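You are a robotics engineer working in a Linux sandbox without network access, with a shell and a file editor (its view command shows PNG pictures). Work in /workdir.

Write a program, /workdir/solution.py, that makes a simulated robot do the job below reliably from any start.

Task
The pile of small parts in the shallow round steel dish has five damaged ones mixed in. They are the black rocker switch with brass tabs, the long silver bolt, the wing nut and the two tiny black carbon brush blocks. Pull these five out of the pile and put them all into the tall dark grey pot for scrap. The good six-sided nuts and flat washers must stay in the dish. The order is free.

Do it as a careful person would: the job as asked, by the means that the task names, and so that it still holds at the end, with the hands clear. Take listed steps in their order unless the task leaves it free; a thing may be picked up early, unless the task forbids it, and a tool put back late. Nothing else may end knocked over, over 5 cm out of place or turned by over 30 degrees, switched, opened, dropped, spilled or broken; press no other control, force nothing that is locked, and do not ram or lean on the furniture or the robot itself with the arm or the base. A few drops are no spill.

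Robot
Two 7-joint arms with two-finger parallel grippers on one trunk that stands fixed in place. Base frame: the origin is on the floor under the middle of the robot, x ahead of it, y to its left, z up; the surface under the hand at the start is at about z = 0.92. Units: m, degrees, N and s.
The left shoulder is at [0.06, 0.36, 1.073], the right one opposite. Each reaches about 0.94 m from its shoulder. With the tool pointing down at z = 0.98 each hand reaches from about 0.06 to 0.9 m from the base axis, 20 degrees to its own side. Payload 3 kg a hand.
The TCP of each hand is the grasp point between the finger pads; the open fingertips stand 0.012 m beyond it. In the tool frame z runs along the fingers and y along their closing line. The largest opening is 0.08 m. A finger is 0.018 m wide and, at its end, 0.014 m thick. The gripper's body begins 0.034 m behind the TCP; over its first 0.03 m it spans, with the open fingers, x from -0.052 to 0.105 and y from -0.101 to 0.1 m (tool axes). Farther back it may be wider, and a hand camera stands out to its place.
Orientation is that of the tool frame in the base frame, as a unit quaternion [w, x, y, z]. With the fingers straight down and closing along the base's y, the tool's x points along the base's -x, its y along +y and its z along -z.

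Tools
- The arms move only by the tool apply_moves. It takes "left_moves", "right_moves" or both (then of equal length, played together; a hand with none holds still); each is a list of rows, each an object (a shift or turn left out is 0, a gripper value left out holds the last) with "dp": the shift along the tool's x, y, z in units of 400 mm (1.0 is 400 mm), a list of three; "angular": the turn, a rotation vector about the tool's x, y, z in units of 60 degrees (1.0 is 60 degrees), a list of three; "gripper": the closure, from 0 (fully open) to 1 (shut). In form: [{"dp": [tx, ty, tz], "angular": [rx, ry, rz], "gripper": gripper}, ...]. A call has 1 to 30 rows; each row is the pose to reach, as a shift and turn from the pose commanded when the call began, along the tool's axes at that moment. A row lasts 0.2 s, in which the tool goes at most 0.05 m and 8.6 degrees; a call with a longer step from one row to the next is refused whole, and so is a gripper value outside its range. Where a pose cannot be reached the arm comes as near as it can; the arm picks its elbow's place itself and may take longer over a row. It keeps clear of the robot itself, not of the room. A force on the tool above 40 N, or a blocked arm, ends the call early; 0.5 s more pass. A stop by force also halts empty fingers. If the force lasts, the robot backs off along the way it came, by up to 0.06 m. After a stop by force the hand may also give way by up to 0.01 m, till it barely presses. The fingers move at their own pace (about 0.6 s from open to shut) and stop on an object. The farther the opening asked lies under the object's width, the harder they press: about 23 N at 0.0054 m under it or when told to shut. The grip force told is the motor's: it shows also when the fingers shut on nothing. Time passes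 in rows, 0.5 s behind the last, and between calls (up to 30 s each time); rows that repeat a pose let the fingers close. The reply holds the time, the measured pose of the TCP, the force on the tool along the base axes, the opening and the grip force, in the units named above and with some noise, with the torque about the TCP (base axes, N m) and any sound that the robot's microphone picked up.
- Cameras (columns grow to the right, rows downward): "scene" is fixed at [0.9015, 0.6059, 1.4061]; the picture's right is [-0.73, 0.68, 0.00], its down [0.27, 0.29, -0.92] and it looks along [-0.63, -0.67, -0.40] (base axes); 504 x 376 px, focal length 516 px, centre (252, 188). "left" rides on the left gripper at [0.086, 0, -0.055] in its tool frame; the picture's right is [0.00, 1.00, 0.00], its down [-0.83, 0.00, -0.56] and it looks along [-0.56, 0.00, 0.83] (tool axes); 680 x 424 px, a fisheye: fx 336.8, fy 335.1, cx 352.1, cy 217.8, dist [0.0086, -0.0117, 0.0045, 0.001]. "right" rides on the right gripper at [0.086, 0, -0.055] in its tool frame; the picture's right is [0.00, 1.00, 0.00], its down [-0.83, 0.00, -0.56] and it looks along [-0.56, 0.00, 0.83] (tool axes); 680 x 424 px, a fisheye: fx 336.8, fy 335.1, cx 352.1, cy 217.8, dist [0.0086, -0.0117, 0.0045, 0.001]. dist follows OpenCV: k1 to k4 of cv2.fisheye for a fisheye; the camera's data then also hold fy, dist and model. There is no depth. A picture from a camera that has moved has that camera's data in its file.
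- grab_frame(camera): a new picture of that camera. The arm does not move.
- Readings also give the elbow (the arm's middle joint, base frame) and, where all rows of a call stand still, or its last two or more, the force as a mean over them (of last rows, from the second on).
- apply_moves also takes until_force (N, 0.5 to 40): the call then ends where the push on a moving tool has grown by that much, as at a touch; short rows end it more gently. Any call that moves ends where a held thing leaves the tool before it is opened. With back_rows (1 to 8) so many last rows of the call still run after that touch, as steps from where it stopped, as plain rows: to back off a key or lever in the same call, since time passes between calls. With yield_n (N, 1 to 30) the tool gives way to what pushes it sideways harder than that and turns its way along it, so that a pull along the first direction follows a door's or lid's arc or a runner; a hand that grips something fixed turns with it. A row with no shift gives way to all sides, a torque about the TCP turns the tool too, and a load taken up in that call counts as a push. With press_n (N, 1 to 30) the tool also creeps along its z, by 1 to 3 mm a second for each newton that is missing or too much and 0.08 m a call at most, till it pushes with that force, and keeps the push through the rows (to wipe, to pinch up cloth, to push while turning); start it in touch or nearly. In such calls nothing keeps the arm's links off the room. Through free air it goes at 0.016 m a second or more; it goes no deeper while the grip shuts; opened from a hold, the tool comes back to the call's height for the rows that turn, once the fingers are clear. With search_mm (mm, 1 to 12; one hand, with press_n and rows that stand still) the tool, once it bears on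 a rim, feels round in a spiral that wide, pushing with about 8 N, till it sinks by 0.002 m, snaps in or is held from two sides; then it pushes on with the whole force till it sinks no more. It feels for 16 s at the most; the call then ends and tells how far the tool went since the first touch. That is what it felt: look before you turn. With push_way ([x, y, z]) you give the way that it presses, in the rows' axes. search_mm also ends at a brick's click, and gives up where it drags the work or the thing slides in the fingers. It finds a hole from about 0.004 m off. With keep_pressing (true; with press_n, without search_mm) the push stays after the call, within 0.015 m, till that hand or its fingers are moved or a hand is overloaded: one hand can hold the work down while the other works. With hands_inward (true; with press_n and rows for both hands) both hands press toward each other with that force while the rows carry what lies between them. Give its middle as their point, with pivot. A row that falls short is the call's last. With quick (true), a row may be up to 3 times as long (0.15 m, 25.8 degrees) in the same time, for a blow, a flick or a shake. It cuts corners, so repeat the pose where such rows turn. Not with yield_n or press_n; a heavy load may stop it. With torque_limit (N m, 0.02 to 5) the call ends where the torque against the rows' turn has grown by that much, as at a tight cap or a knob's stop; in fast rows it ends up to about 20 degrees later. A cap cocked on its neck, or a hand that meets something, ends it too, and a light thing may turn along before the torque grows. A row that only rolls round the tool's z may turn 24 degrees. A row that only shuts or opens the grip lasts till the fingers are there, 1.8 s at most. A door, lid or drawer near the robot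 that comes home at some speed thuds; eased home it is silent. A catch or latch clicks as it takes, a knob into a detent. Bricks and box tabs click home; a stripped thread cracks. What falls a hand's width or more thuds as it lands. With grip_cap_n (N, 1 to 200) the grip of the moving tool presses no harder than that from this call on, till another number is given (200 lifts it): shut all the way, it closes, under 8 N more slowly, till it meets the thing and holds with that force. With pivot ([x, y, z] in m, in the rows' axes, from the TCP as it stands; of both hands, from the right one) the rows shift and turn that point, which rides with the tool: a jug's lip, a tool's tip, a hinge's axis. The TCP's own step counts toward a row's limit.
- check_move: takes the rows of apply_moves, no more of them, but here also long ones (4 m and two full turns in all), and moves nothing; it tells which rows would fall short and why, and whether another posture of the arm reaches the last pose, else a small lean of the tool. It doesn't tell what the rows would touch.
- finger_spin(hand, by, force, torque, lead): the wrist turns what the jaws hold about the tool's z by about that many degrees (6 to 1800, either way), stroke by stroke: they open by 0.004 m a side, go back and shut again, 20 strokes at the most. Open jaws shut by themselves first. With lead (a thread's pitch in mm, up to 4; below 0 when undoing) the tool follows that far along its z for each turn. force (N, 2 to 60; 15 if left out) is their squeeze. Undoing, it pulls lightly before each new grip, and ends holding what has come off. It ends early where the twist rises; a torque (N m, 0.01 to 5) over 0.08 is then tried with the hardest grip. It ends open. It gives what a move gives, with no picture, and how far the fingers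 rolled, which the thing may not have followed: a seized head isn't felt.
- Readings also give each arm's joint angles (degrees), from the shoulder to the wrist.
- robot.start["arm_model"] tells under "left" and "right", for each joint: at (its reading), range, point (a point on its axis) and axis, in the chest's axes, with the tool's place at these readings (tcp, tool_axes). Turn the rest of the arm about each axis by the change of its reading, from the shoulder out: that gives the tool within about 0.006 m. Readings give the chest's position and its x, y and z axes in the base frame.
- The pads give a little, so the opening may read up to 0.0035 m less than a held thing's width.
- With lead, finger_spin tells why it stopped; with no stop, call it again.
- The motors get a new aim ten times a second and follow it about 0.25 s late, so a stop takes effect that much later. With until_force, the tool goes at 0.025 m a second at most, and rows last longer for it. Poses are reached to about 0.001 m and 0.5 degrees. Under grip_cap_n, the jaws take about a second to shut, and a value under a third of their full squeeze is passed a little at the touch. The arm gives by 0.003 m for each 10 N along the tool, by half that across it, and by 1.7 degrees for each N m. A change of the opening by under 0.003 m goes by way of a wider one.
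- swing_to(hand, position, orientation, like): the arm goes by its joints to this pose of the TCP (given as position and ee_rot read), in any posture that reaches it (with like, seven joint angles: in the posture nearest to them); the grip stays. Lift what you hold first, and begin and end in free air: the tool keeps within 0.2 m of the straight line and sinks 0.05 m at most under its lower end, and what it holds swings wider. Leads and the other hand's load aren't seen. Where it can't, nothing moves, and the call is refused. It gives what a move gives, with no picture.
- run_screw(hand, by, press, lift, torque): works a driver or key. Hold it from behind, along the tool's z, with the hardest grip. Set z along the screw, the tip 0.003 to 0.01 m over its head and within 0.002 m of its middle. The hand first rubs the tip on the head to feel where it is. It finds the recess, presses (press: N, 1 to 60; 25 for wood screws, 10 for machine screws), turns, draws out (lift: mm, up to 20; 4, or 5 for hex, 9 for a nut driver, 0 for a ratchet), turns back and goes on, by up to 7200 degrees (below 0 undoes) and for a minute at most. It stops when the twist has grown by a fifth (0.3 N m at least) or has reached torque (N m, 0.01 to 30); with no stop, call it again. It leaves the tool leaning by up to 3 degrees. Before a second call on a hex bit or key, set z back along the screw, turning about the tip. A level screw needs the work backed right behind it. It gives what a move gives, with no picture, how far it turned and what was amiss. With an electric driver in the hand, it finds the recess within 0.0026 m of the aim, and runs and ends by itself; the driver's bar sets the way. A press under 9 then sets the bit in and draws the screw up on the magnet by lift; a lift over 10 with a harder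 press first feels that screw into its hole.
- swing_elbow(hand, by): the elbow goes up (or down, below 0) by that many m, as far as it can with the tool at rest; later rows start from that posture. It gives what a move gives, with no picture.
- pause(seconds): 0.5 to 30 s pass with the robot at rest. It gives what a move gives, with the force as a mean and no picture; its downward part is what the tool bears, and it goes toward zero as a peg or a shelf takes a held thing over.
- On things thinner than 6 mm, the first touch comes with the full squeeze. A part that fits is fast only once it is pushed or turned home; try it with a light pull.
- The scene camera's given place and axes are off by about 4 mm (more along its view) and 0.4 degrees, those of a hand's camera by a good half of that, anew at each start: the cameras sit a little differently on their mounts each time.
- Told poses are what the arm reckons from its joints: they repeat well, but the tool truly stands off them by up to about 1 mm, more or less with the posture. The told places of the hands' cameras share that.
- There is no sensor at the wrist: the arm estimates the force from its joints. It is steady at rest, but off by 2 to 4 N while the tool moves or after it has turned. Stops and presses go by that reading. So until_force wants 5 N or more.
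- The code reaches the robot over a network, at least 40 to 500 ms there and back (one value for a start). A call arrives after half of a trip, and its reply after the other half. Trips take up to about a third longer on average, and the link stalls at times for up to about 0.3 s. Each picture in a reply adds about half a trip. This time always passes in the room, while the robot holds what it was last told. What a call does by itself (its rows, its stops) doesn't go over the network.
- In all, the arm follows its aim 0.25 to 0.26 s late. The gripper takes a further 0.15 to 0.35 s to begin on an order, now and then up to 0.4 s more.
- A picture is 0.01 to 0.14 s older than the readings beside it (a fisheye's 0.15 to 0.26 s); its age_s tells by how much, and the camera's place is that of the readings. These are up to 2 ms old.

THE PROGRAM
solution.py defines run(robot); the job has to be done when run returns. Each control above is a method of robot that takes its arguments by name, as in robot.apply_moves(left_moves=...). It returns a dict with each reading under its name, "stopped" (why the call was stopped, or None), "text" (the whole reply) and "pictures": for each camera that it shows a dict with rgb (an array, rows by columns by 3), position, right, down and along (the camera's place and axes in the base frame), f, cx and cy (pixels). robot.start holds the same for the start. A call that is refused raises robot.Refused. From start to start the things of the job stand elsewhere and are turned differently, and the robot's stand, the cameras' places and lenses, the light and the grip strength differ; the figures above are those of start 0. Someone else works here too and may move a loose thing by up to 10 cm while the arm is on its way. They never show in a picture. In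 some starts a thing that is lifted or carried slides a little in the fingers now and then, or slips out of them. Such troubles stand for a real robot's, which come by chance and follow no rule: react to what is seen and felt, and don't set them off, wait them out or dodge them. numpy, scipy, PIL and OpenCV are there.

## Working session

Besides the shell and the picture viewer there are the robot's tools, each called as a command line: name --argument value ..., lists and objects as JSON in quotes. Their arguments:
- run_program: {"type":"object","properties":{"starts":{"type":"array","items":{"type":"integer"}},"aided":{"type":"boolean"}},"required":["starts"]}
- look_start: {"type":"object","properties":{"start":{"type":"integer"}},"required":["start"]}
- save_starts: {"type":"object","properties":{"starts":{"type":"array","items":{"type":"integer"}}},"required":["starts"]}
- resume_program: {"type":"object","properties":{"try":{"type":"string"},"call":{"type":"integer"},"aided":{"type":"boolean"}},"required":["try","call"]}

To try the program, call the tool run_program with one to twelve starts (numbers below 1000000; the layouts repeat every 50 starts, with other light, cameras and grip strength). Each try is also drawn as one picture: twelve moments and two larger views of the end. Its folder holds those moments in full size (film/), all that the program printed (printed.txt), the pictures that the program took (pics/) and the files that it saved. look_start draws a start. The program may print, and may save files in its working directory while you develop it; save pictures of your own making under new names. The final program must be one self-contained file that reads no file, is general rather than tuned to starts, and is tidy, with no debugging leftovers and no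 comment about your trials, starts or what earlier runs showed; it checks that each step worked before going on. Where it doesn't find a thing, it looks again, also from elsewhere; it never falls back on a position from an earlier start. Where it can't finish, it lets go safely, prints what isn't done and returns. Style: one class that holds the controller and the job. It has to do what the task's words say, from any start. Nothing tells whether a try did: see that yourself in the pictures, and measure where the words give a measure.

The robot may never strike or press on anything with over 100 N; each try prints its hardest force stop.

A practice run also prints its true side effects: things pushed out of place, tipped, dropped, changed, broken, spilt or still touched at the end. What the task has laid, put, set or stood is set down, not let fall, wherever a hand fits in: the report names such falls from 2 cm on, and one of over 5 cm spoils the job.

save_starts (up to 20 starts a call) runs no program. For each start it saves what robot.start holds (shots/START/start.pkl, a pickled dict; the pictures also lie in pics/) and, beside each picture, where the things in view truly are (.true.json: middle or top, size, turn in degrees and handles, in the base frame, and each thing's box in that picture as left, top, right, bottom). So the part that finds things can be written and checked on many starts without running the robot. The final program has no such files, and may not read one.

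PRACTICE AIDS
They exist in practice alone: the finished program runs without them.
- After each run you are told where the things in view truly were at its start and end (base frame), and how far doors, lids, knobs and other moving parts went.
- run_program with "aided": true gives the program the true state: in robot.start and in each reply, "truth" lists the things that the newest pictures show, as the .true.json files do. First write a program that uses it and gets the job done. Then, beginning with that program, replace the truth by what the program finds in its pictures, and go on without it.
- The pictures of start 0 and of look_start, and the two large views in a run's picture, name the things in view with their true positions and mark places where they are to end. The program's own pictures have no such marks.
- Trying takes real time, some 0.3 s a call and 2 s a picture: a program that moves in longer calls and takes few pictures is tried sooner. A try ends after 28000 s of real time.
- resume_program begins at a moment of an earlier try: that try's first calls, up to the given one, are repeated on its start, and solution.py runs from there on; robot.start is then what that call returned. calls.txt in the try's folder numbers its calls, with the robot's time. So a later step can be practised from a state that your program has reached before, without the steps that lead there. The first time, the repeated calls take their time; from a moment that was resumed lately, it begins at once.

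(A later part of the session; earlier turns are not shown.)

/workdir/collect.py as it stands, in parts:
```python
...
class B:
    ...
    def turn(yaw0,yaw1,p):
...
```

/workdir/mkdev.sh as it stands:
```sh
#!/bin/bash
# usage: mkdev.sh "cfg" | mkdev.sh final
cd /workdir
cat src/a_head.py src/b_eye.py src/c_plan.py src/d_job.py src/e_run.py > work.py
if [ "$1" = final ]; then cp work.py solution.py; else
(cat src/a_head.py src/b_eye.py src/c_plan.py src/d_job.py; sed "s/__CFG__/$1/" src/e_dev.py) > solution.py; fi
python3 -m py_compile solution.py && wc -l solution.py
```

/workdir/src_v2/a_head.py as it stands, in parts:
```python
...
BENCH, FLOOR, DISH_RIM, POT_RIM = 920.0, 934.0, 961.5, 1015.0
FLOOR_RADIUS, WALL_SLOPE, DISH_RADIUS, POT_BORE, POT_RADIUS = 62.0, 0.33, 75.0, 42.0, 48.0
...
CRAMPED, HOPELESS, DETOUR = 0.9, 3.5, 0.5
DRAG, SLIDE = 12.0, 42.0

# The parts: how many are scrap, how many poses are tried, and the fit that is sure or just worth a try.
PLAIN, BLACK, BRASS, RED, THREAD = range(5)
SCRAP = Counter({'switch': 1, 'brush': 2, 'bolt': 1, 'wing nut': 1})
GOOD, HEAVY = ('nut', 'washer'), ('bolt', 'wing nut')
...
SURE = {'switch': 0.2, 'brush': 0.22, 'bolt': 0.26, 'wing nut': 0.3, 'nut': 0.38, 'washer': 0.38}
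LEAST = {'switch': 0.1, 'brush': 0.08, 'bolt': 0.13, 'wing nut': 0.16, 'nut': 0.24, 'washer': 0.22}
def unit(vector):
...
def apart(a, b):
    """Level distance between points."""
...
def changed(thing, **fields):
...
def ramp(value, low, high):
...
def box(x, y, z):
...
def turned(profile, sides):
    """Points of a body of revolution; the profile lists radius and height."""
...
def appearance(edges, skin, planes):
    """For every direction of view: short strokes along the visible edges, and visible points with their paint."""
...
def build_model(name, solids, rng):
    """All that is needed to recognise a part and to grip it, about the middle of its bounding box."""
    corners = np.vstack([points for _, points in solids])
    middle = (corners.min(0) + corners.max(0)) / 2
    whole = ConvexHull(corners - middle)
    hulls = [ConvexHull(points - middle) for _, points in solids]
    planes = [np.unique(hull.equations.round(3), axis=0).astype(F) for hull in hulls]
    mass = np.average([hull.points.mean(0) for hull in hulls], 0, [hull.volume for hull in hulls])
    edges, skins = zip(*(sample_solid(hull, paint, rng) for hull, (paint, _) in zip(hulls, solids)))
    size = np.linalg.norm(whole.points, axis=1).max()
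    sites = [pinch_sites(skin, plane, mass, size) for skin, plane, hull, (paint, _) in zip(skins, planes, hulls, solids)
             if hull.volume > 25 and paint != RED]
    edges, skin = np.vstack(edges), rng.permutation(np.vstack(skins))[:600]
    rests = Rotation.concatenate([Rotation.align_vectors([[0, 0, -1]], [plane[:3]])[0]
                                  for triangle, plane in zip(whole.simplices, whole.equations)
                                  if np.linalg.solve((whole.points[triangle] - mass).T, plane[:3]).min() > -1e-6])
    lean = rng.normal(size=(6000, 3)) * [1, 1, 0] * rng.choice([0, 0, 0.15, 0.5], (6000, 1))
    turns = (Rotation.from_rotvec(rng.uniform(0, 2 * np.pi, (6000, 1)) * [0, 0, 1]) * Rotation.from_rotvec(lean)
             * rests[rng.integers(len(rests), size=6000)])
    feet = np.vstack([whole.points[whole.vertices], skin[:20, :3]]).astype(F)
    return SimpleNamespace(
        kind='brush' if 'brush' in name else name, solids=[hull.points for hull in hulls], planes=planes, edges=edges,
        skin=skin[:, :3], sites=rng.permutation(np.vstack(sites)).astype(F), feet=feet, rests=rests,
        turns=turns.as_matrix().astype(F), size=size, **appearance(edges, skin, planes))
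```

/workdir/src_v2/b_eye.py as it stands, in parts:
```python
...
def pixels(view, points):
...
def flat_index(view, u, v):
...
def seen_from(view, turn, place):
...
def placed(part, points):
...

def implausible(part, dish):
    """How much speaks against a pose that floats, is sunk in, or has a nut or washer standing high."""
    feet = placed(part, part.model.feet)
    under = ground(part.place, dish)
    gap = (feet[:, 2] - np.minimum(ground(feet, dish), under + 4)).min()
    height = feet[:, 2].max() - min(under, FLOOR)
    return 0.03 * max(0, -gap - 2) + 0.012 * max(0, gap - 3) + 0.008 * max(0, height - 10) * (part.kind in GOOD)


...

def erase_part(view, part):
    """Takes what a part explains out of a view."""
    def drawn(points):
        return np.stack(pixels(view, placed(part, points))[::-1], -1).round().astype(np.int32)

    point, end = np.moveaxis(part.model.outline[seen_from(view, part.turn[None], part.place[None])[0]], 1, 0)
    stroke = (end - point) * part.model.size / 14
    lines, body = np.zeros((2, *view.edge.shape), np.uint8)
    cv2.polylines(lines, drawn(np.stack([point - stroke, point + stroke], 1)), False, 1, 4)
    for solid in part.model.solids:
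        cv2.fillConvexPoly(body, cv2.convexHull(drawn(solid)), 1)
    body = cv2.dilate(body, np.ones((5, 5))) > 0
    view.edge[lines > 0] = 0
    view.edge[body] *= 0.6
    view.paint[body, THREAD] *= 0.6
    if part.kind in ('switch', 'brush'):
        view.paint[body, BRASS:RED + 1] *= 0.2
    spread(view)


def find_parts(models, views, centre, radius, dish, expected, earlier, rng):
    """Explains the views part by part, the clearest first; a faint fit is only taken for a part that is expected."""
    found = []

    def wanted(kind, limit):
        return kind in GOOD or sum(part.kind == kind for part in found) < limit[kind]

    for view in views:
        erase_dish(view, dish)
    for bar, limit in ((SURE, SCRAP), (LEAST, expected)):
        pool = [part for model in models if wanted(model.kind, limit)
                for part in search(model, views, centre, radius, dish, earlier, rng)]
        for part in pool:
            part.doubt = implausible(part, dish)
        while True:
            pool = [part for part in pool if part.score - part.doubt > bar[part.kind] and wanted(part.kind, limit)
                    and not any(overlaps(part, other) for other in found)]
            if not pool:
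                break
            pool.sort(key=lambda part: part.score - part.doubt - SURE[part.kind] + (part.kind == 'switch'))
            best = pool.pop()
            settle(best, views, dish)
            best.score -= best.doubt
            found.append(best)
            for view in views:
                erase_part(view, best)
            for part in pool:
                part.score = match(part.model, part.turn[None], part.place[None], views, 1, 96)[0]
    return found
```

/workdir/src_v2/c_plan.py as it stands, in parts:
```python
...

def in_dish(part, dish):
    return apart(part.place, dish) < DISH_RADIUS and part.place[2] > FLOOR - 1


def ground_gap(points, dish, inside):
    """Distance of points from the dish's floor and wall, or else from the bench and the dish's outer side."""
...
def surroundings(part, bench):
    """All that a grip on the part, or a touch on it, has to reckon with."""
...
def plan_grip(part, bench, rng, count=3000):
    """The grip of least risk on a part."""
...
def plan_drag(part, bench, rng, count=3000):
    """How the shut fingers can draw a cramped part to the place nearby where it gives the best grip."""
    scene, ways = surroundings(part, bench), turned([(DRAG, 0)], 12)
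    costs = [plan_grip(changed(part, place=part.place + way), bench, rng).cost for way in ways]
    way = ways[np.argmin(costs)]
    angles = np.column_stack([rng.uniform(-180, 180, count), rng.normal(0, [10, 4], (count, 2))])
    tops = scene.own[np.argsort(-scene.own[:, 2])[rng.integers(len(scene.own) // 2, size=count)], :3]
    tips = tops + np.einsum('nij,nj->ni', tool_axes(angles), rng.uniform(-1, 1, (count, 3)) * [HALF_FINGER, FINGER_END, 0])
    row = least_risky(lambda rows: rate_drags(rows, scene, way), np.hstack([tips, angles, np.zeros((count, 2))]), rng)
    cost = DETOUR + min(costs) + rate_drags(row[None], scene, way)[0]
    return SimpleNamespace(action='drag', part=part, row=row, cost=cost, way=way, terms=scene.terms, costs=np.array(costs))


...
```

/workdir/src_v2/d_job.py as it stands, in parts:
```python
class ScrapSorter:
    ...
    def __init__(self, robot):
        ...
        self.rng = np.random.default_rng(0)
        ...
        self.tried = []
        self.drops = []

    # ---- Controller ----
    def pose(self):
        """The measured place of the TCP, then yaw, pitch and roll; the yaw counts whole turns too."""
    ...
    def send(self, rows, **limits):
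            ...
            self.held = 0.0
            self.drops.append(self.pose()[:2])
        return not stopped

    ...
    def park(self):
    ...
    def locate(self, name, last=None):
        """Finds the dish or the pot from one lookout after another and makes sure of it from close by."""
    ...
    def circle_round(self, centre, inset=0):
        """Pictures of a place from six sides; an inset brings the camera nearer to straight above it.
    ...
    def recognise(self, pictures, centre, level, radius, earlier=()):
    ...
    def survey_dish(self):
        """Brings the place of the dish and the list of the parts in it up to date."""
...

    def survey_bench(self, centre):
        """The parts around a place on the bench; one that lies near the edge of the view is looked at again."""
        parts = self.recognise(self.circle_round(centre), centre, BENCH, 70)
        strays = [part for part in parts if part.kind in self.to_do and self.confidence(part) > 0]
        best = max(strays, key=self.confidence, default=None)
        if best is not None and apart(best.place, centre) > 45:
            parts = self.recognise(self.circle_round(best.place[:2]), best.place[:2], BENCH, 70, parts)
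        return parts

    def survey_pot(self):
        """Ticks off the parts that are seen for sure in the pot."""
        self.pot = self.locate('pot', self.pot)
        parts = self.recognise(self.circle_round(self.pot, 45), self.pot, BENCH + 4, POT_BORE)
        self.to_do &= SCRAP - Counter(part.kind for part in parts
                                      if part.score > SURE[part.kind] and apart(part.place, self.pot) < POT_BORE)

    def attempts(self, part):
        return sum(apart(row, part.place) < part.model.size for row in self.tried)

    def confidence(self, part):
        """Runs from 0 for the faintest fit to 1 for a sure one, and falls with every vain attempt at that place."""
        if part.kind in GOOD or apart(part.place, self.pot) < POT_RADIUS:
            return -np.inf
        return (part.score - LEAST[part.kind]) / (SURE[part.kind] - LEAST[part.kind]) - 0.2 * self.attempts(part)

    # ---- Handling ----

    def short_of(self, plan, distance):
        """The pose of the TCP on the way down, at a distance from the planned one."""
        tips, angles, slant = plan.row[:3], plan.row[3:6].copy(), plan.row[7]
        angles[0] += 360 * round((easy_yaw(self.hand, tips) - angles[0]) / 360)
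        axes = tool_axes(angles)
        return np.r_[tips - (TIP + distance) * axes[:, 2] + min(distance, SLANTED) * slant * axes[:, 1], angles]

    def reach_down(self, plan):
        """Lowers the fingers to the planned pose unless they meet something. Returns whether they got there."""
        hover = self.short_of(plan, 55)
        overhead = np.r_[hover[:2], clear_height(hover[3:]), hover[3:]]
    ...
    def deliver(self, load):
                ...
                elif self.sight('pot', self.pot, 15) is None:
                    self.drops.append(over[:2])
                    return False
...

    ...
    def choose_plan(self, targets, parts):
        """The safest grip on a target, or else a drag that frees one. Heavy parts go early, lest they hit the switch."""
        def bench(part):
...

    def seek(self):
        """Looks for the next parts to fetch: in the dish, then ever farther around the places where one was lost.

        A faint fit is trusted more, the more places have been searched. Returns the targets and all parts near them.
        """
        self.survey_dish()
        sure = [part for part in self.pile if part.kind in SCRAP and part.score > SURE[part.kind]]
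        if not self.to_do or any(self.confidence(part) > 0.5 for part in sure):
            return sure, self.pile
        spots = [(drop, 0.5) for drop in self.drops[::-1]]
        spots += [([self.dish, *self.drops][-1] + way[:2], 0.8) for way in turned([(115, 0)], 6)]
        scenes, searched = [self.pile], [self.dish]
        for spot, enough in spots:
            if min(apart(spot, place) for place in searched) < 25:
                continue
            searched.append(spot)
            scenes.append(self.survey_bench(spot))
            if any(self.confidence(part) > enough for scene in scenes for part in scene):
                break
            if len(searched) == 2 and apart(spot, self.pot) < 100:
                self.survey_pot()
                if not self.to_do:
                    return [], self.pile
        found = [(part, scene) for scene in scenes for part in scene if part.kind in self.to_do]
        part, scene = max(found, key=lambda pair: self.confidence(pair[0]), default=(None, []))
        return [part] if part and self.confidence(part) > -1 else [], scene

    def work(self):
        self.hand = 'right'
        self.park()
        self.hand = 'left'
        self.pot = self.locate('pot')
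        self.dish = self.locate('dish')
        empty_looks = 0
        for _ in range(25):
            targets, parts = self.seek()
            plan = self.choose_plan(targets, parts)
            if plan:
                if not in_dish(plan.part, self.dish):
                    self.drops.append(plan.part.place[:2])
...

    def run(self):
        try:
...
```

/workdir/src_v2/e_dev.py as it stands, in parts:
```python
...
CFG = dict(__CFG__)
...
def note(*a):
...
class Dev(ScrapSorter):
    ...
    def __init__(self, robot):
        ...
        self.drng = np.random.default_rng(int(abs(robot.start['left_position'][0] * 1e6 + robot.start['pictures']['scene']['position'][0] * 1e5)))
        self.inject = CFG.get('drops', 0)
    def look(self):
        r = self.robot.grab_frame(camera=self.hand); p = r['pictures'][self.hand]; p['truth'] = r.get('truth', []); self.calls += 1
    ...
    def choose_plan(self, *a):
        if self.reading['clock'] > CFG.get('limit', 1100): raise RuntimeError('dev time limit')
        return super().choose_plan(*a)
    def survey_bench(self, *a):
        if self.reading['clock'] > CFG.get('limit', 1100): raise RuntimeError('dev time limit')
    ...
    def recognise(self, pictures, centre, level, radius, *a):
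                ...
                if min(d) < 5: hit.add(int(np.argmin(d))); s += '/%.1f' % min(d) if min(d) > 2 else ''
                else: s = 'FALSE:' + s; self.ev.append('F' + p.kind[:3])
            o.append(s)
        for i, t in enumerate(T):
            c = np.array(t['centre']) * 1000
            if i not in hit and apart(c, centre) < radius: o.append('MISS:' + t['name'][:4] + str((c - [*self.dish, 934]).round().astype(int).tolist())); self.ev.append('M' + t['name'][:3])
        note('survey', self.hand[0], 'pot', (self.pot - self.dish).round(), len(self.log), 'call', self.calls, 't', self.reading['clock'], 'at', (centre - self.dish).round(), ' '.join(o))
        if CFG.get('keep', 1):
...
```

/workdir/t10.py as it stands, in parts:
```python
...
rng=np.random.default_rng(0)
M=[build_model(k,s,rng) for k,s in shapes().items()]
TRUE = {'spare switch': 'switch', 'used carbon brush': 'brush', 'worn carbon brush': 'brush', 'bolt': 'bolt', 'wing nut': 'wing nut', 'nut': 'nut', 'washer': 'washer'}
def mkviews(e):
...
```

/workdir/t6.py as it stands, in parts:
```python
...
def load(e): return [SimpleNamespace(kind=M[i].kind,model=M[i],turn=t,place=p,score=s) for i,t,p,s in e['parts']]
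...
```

```bash
cd /workdir; python3 - <<'E'
import re
def sub(path, old, new):
    s=open(path).read(); assert s.count(old)==1,(path,old,s.count(old)); open(path,'w').write(s.replace(old,new))
sub('src/a_head.py',"""        skin=skin[:, :3], sites=rng.permutation(np.vstack(sites)).astype(F), feet=feet, rests=rests,
        turns=turns.as_matrix().astype(F), size=size, **appearance(edges, skin, planes))
""","""        brass=[hull.points.mean(0) for hull, (paint, _) in zip(hulls, solids) if paint == BRASS],
        skin=skin[:, :3], sites=rng.permutation(np.vstack(sites)).astype(F), feet=feet, rests=rests,
        turns=turns.as_matrix().astype(F), size=size, **appearance(edges, skin, planes))
""")
sub('src/b_eye.py','''def erase_part(view, part):
    """Takes what a part explains out of a view."""
    def drawn(points):
        return np.stack(pixels(view, placed(part, points))[::-1], -1).round().astype(np.int32)

    point, end = np.moveaxis(part.model.outline[seen_from(view, part.turn[None], part.place[None])[0]], 1, 0)
    stroke = (end - point) * part.model.size / 14
    lines, body = np.zeros((2, *view.edge.shape), np.uint8)
    cv2.polylines(lines, drawn(np.stack([point - stroke, point + stroke], 1)), False, 1, 4)
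    for solid in part.model.solids:
        cv2.fillConvexPoly(body, cv2.convexHull(drawn(solid)), 1)
    body = cv2.dilate(body, np.ones((5, 5))) > 0
''','''def drawn(view, part, points):
    return np.stack(pixels(view, placed(part, points))[::-1], -1).round().astype(np.int32)


def distance_from(view, part):
    """How far each pixel of a view is from the part's silhouette."""
    outside = np.ones(view.edge.shape, np.uint8)
    for solid in part.model.solids:
        cv2.fillConvexPoly(outside, cv2.convexHull(drawn(view, part, solid)), 0)
    return cv2.distanceTransform(outside, cv2.DIST_L2, 3) * view.cell


def lacks_brass(part, views):
    """Whether no brass shows where the part has some, so that the fit may be any other black thing."""
    seen = shown = 0
    for view, point in itertools.product(views, part.model.brass):
        index = flat_index(view, *pixels(view, placed(part, point)))
        seen, shown = seen + view.seen.ravel()[index], shown + view.maps[1][1][index * 5 + BRASS]
    return bool(part.model.brass) and shown < 0.3 * max(seen, 2)


def crowded(part, views):
    """Whether there are so many edges around the part that the fit may be a piece of some larger thing."""
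    edges = [view.edge[view.seen & (np.abs(distance_from(view, part) - 7) < 4.5)] for view in views]
    return (np.abs(np.concatenate(edges)) ** 3).sum() > 0.024 * sum(map(len, edges))


def erase_part(view, part):
    """Takes what a part explains out of a view."""
    point, end = np.moveaxis(part.model.outline[seen_from(view, part.turn[None], part.place[None])[0]], 1, 0)
    stroke = (end - point) * part.model.size / 14
    lines = np.zeros(view.edge.shape, np.uint8)
    cv2.polylines(lines, drawn(view, part, np.stack([point - stroke, point + stroke], 1)), False, 1, 4)
    body = distance_from(view, part) < 1
''')
E
cat > t12.py <<'E'
from t10 import *
def doit(f):
    e=pickle.load(open(f,'rb')); P=[SimpleNamespace(kind=M[i].kind,model=M[i],turn=t,place=p,score=s) for i,t,p,s in e['parts']]
    T=[t for t in e['truth'] if t['name'] not in GOOD]; views=None; out=[]
    for p in P:
        if p.kind in GOOD or apart(p.place,e['pot'])<48 or in_dish(p,e['dish']): continue
        views=views or mkviews(e)
        d=[np.linalg.norm((np.array(t['centre'])*1000-p.place)*[1,1,.5]) if TRUE[t['name']]==p.kind else 99 for t in T]+[99]
        seen = shown = 0
        for view, point in itertools.product(views, p.model.brass):
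            index = flat_index(view, *pixels(view, placed(p, point)))
            seen, shown = seen + view.seen.ravel()[index], shown + view.maps[1][1][index * 5 + BRASS]
        edges = [view.edge[view.seen & (np.abs(distance_from(view, p) - 7) < 4.5)] for view in views]
        ring=1000*(np.abs(np.concatenate(edges)) ** 3).sum()/max(1,sum(map(len, edges)))
        out.append((p.kind,min(d)<7,f[6:-4],float(p.score),shown/max(seen,2),ring,lacks_brass(p,views),crowded(p,views)))
    return out
if __name__=='__main__':
    with Pool(2) as p: R=sum(p.map(doit,sorted(glob.glob('bench/*.pkl'))),[])
    for kind in SCRAP:
        print(kind,'TRUE',' | '.join('%.2f b%.2f r%d%s'%(r[3],r[4],r[5],' REJ' if r[6] or r[7] else '') for r in sorted(R,key=lambda r:r[3]) if r[0]==kind and r[1]))
        print(kind,'FALSE kept',' | '.join('%s %.2f b%.2f r%d'%(r[2],r[3],r[4],r[5]) for r in R if r[0]==kind and not r[1] and not (r[6] or r[7])))
        print(kind,'FALSE max brass',sorted([round(r[4],2) for r in R if r[0]==kind and not r[1]])[-6:])
E
export OMP_NUM_THREADS=1 OPENBLAS_NUM_THREADS=1; ./mkdev.sh "drops=0"; time python3 t12.py
```

```text
1370 solution.py
switch TRUE 0.27 b0.45 r3 | 0.27 b0.67 r2 | 0.33 b0.73 r2 | 0.37 b0.89 r1 | 0.43 b0.75 r1 | 0.48 b1.00 r4 | 0.51 b1.02 r5 | 0.52 b0.90 r9 | 0.53 b1.09 r5 | 0.56 b0.78 r2
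switch FALSE kept 
switch FALSE max brass [np.float64(0.0), np.float64(0.0), np.float64(0.0), np.float64(0.0)]
brush TRUE 0.18 b1.50 r5 | 0.25 b0.88 r3 | 0.27 b2.00 r5 | 0.28 b0.98 r1 | 0.30 b0.98 r1 | 0.31 b1.00 r1 | 0.32 b1.20 r4 | 0.33 b1.33 r9 | 0.34 b1.00 r9 | 0.34 b1.18 r4 | 0.34 b0.96 r1 | 0.35 b1.00 r2 | 0.35 b1.10 r4 | 0.35 b0.98 r2 | 0.36 b1.00 r2 | 0.36 b1.00 r2 | 0.37 b1.00 r4 | 0.38 b0.97 r10 | 0.38 b0.99 r11 | 0.41 b0.98 r2 | 0.41 b0.98 r2
brush FALSE kept 020_3_08 0.12 b0.89 r13
brush FALSE max brass [np.float32(0.0), np.float32(0.0), np.float32(0.0), np.float32(0.0), np.float32(0.0), np.float64(0.89)]
bolt TRUE 0.23 b0.00 r7 | 0.24 b0.00 r4 | 0.25 b0.00 r4 | 0.25 b0.00 r3 | 0.27 b0.00 r4 | 0.27 b0.00 r4 | 0.27 b0.00 r3 | 0.28 b0.00 r19 | 0.31 b0.00 r5
bolt FALSE kept 
bolt FALSE max brass [0.0, 0.0, 0.0, 0.0, 0.0, 0.0]
wing nut TRUE 0.33 b0.00 r2 | 0.33 b0.00 r18 | 0.36 b0.00 r9 | 0.37 b0.00 r2 | 0.37 b0.00 r6 | 0.38 b0.00 r6 | 0.38 b0.00 r9 | 0.39 b0.00 r2 | 0.39 b0.00 r5 | 0.40 b0.00 r6 | 0.40 b0.00 r10 | 0.42 b0.00 r3 | 0.42 b0.00 r2 | 0.42 b0.00 r2 | 0.43 b0.00 r6 | 0.43 b0.00 r7 | 0.46 b0.00 r11 | 0.46 b0.00 r11 | 0.46 b0.00 r8 | 0.47 b0.00 r4 | 0.49 b0.00 r5
wing nut FALSE kept 018_7_35 0.23 b0.00 r21 | 018_7_44 0.21 b0.00 r10 | 018_7_49 0.21 b0.00 r16 | 020_30_11 0.17 b0.00 r13 | 020_3_10 0.17 b0.00 r11 | 020_46_10 0.17 b0.00 r10
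wing nut FALSE max brass [0.0, 0.0, 0.0, 0.0, 0.0, 0.0]
real	0m55.103s
user	1m34.240s
sys	0m4.771s
```

```bash
cd /workdir; python3 - <<'E'
import re
def sub(path, old, new):
    s=open(path).read(); assert s.count(old)==1,(path,old,s.count(old)); open(path,'w').write(s.replace(old,new))
def between(path, a, b, new):
    s=open(path).read(); i=s.index(a); j=s.index(b,i); open(path,'w').write(s[:i]+new+s[j:])
B='src/b_eye.py'; C='src/c_plan.py'; D='src/d_job.py'; A='src/a_head.py'
sub(B,"""            part.doubt = implausible(part, dish)
""","""            part.doubt = implausible(part, dish) + (not in_dish(part, dish) and lacks_brass(part, views))
""")
sub(B,"""            best.score -= best.doubt
""","""            best.certainty = (best.score - best.doubt - LEAST[best.kind]) / (SURE[best.kind] - LEAST[best.kind])
            best.crowded = crowded(best, views)
""")
sub(B,'''    """Explains the views part by part, the clearest first; a faint fit is only taken for a part that is expected."""
''','''    """Explains the views part by part, the clearest first; a faint fit is only taken for a part that is expected.

    The certainty of each part found runs from 0 for the faintest fit to 1 and more for a sure one.
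    """
''')
sub(C,'''def in_dish(part, dish):
    return apart(part.place, dish) < DISH_RADIUS and part.place[2] > FLOOR - 1


''','')
sub(B,'''def implausible(part, dish):''','''def in_dish(part, dish):
    return apart(part.place, dish) < DISH_RADIUS and part.place[2] > FLOOR - 1


def implausible(part, dish):''')
sub(C,'''    """How the shut fingers can draw a cramped part to the place nearby where it gives the best grip."""
    scene, ways = surroundings(part, bench), turned([(DRAG, 0)], 12)
    costs = [plan_grip(changed(part, place=part.place + way), bench, rng).cost for way in ways]
    way = ways[np.argmin(costs)]
''','''    """How the shut fingers can draw a cramped part to a place nearby where it gives a good grip.

    The bolt is drawn partly along its length, since it does not follow a stroke straight across it.
    """
    scene, ways = surroundings(part, bench), turned([(DRAG, 0)], 12)
    costs = np.array([plan_grip(changed(part, place=part.place + way), bench, rng).cost for way in ways])
    crosswise = (part.kind == 'bolt') * ramp(np.abs(ways @ part.turn[:, 2]) / DRAG, 0.45, 0.1)
    best = np.argmin(costs + 0.4 * crosswise + rng.uniform(0, 0.15, len(ways)))
    way = ways[best]
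''')
sub(C,"cost = DETOUR + min(costs) + rate_drags","cost = DETOUR + costs[best] + rate_drags")

sub(D,"""        self.drops = []
""","""        self.losses, self.spots, self.searched = [], [], 0
""")
sub(D,"""            self.drops.append(self.pose()[:2])
        return not stopped""","""            self.plan_search(self.pose()[:2])
        return not stopped""")
sub(D,"self.drops.append(over[:2])","self.plan_search(over[:2])")
between(D,"    def survey_bench","    # ---- Handling",'''    def survey_bench(self, centre):
        """The parts around a place on the bench; one that is faint or near the edge of the view is looked at again."""
        parts = self.recognise(self.circle_round(centre), centre, BENCH, 70)
        for part in self.strays(parts, 0)[:1]:
            if apart(part.place, centre) > 45 or part.certainty < 0.7:
                parts = self.recognise(self.circle_round(part.place[:2]), part.place[:2], BENCH, 70, parts)
        return parts

    def survey_pot(self):
        """Ticks off the parts that are seen for sure in the pot."""
        self.pot = self.locate('pot', self.pot)
        parts = self.recognise(self.circle_round(self.pot, 45), self.pot, BENCH + 4, POT_BORE)
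        self.to_do &= SCRAP - Counter(part.kind for part in parts
                                      if part.certainty > 1 and apart(part.place, self.pot) < POT_BORE)

    def plan_search(self, place):
        """Lays out a search of the bench that starts at a place and spreads from wherever a part may have got lost."""
        self.losses.append(place)
        spots = place + box(range(-6, 7), range(-6, 7), [0])[:, :2] @ [[115, 0], [57.5, 99.6]]
        spots = spots[((spots > WORKSPACE[0]) & (spots < WORKSPACE[1])).all(1)]
        distance = apart(spots[:, None], np.array(self.losses)).min(1) + 0.1 * apart(spots, place)
        self.spots, self.searched = spots[np.argsort(distance)[:(distance < 260).sum()]], 0

    def attempts(self, part):
        return sum(apart(row, part.place) < part.model.size for row in self.tried)

    def worth_a_try(self, parts, kinds, bar):
        """The parts of these kinds whose certainty passes the bar; a faint one is given up sooner than a sure one."""
        return [part for part in parts if part.kind in kinds and part.certainty > bar
                and self.attempts(part) < 2 + 8 * min(part.certainty, 1)]

    def strays(self, parts, bar):
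        """Those parts worth a try that lie by themselves on the bench."""
        return [part for part in self.worth_a_try(parts, self.to_do, bar)
                if not (part.crowded or in_dish(part, self.dish) or apart(part.place, self.pot) < POT_RADIUS)]

''')
between(D,"    def seek(self)","    def run(self)",'''    def seek(self):
        """Looks for parts to fetch, in the dish and then at the next few spots on the bench.

        A faint fit in the dish is trusted more, the more spots have been searched. Returns the targets and all
        the parts around them.
        """
        self.survey_dish()
        bar = (1 if len(self.losses) > 1 else 0.5) - 0.1 * self.searched
        targets = self.worth_a_try(self.pile, SCRAP, 1) or self.worth_a_try(self.pile, self.to_do, bar)
        if targets or not self.to_do:
            return targets, self.pile
        for spot in self.spots[self.searched:][:4]:
            parts = self.survey_bench(spot)
            targets = self.strays(parts, 0.55)
            if targets:
                self.plan_search(targets[0].place[:2])
                return targets, parts
            self.searched += 1
        if self.searched in (8, len(self.spots)):
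            self.survey_pot()
        return [], []

    def work(self):
        self.hand = 'right'
        self.park()
        self.hand = 'left'
        self.pot = self.locate('pot')
        self.dish = self.locate('dish')
        self.plan_search(self.dish)
        for _ in range(45):
            last_look = self.searched == len(self.spots)
            targets, parts = self.seek()
            if not targets and (last_look or not self.to_do):
                return
            plan = self.choose_plan(targets, parts)
            if plan:
                getattr(self, plan.action)(plan)

''')
sub(A,"DRAG, SLIDE = 12.0, 42.0\n","DRAG, SLIDE = 12.0, 42.0\nWORKSPACE = np.array([[230, -390], [800, 620]])\n")
E
grep -n "score\b" src/d_job.py src/e_dev.py
```

```text
src/e_dev.py:73:            s = '%s%d' % (p.kind[:3], p.score * 100)
src/e_dev.py:87:                                 parts=[(self.models.index(p.model) if 0 else [m is p.model for m in self.models].index(True), p.turn, p.place, p.score) for p in parts]))
```

```bash
cd /workdir; python3 - <<'E'
def sub(path, old, new):
    s=open(path).read(); assert s.count(old)==1,(path,old,s.count(old)); open(path,'w').write(s.replace(old,new))
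E_='src/e_dev.py'
sub(E_,"""        return super().choose_plan(*a)
""","""        plan = super().choose_plan(*a)
        if plan and self.shove and self.drng.random() < .3:
            self.shove -= 1
            d = unit(self.drng.normal(size=2)) * self.drng.uniform(15, 100)
            if self.drng.random() < .6 and in_dish(plan.part, self.dish):
                self.dish = self.dish + d; plan.row[:2] += d
                for p in self.pile: p.place = p.place + [*d, 0]
                note('  SHOVE dish', d); self.ev.append('SHOVEdish')
            else: self.pot = self.pot + d; note('  SHOVE pot', d); self.ev.append('SHOVEpot')
        return plan
""")
sub(E_,"""        self.inject = CFG.get('drops', 0)
""","""        self.inject = CFG.get('drops', 0); self.shove = CFG.get('shove', 0)
""")
sub(E_,"""            s = '%s%d' % (p.kind[:3], p.score * 100)
""","""            s = '%s%d%s' % (p.kind[:3], (p.score - p.doubt) * 100, 'c' if p.crowded and not in_dish(p, self.dish) else '')
""")
sub(E_,"""                else: s = 'FALSE:' + s; self.ev.append('F' + p.kind[:3])
""","""                else: s = 'FALSE:' + s; self.ev += ['F' + p.kind[:3]] * (level == FLOOR or p.kind in SCRAP and p.certainty > .55 and not p.crowded)
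""")
sub(E_,"""            if i not in hit and apart(c, centre) < radius: o""","""            if i not in hit and apart(c, centre) < radius and (level == FLOOR or level > BENCH or apart(c, self.dish) > 62 and apart(c, self.pot) > 48): o""")
sub(E_,"""        note('survey', self.hand[0]""","""        self.ev += ['b'] * (level == BENCH) + ['POT'] * (BENCH < level < FLOOR)
        note('survey', self.hand[0]""")
E
./mkdev.sh "drops=1,p=.5,pot=.55,before=(42,72),far=(0,100),side=12,shove=1,limit=1500"
```

```text
1393 solution.py
```

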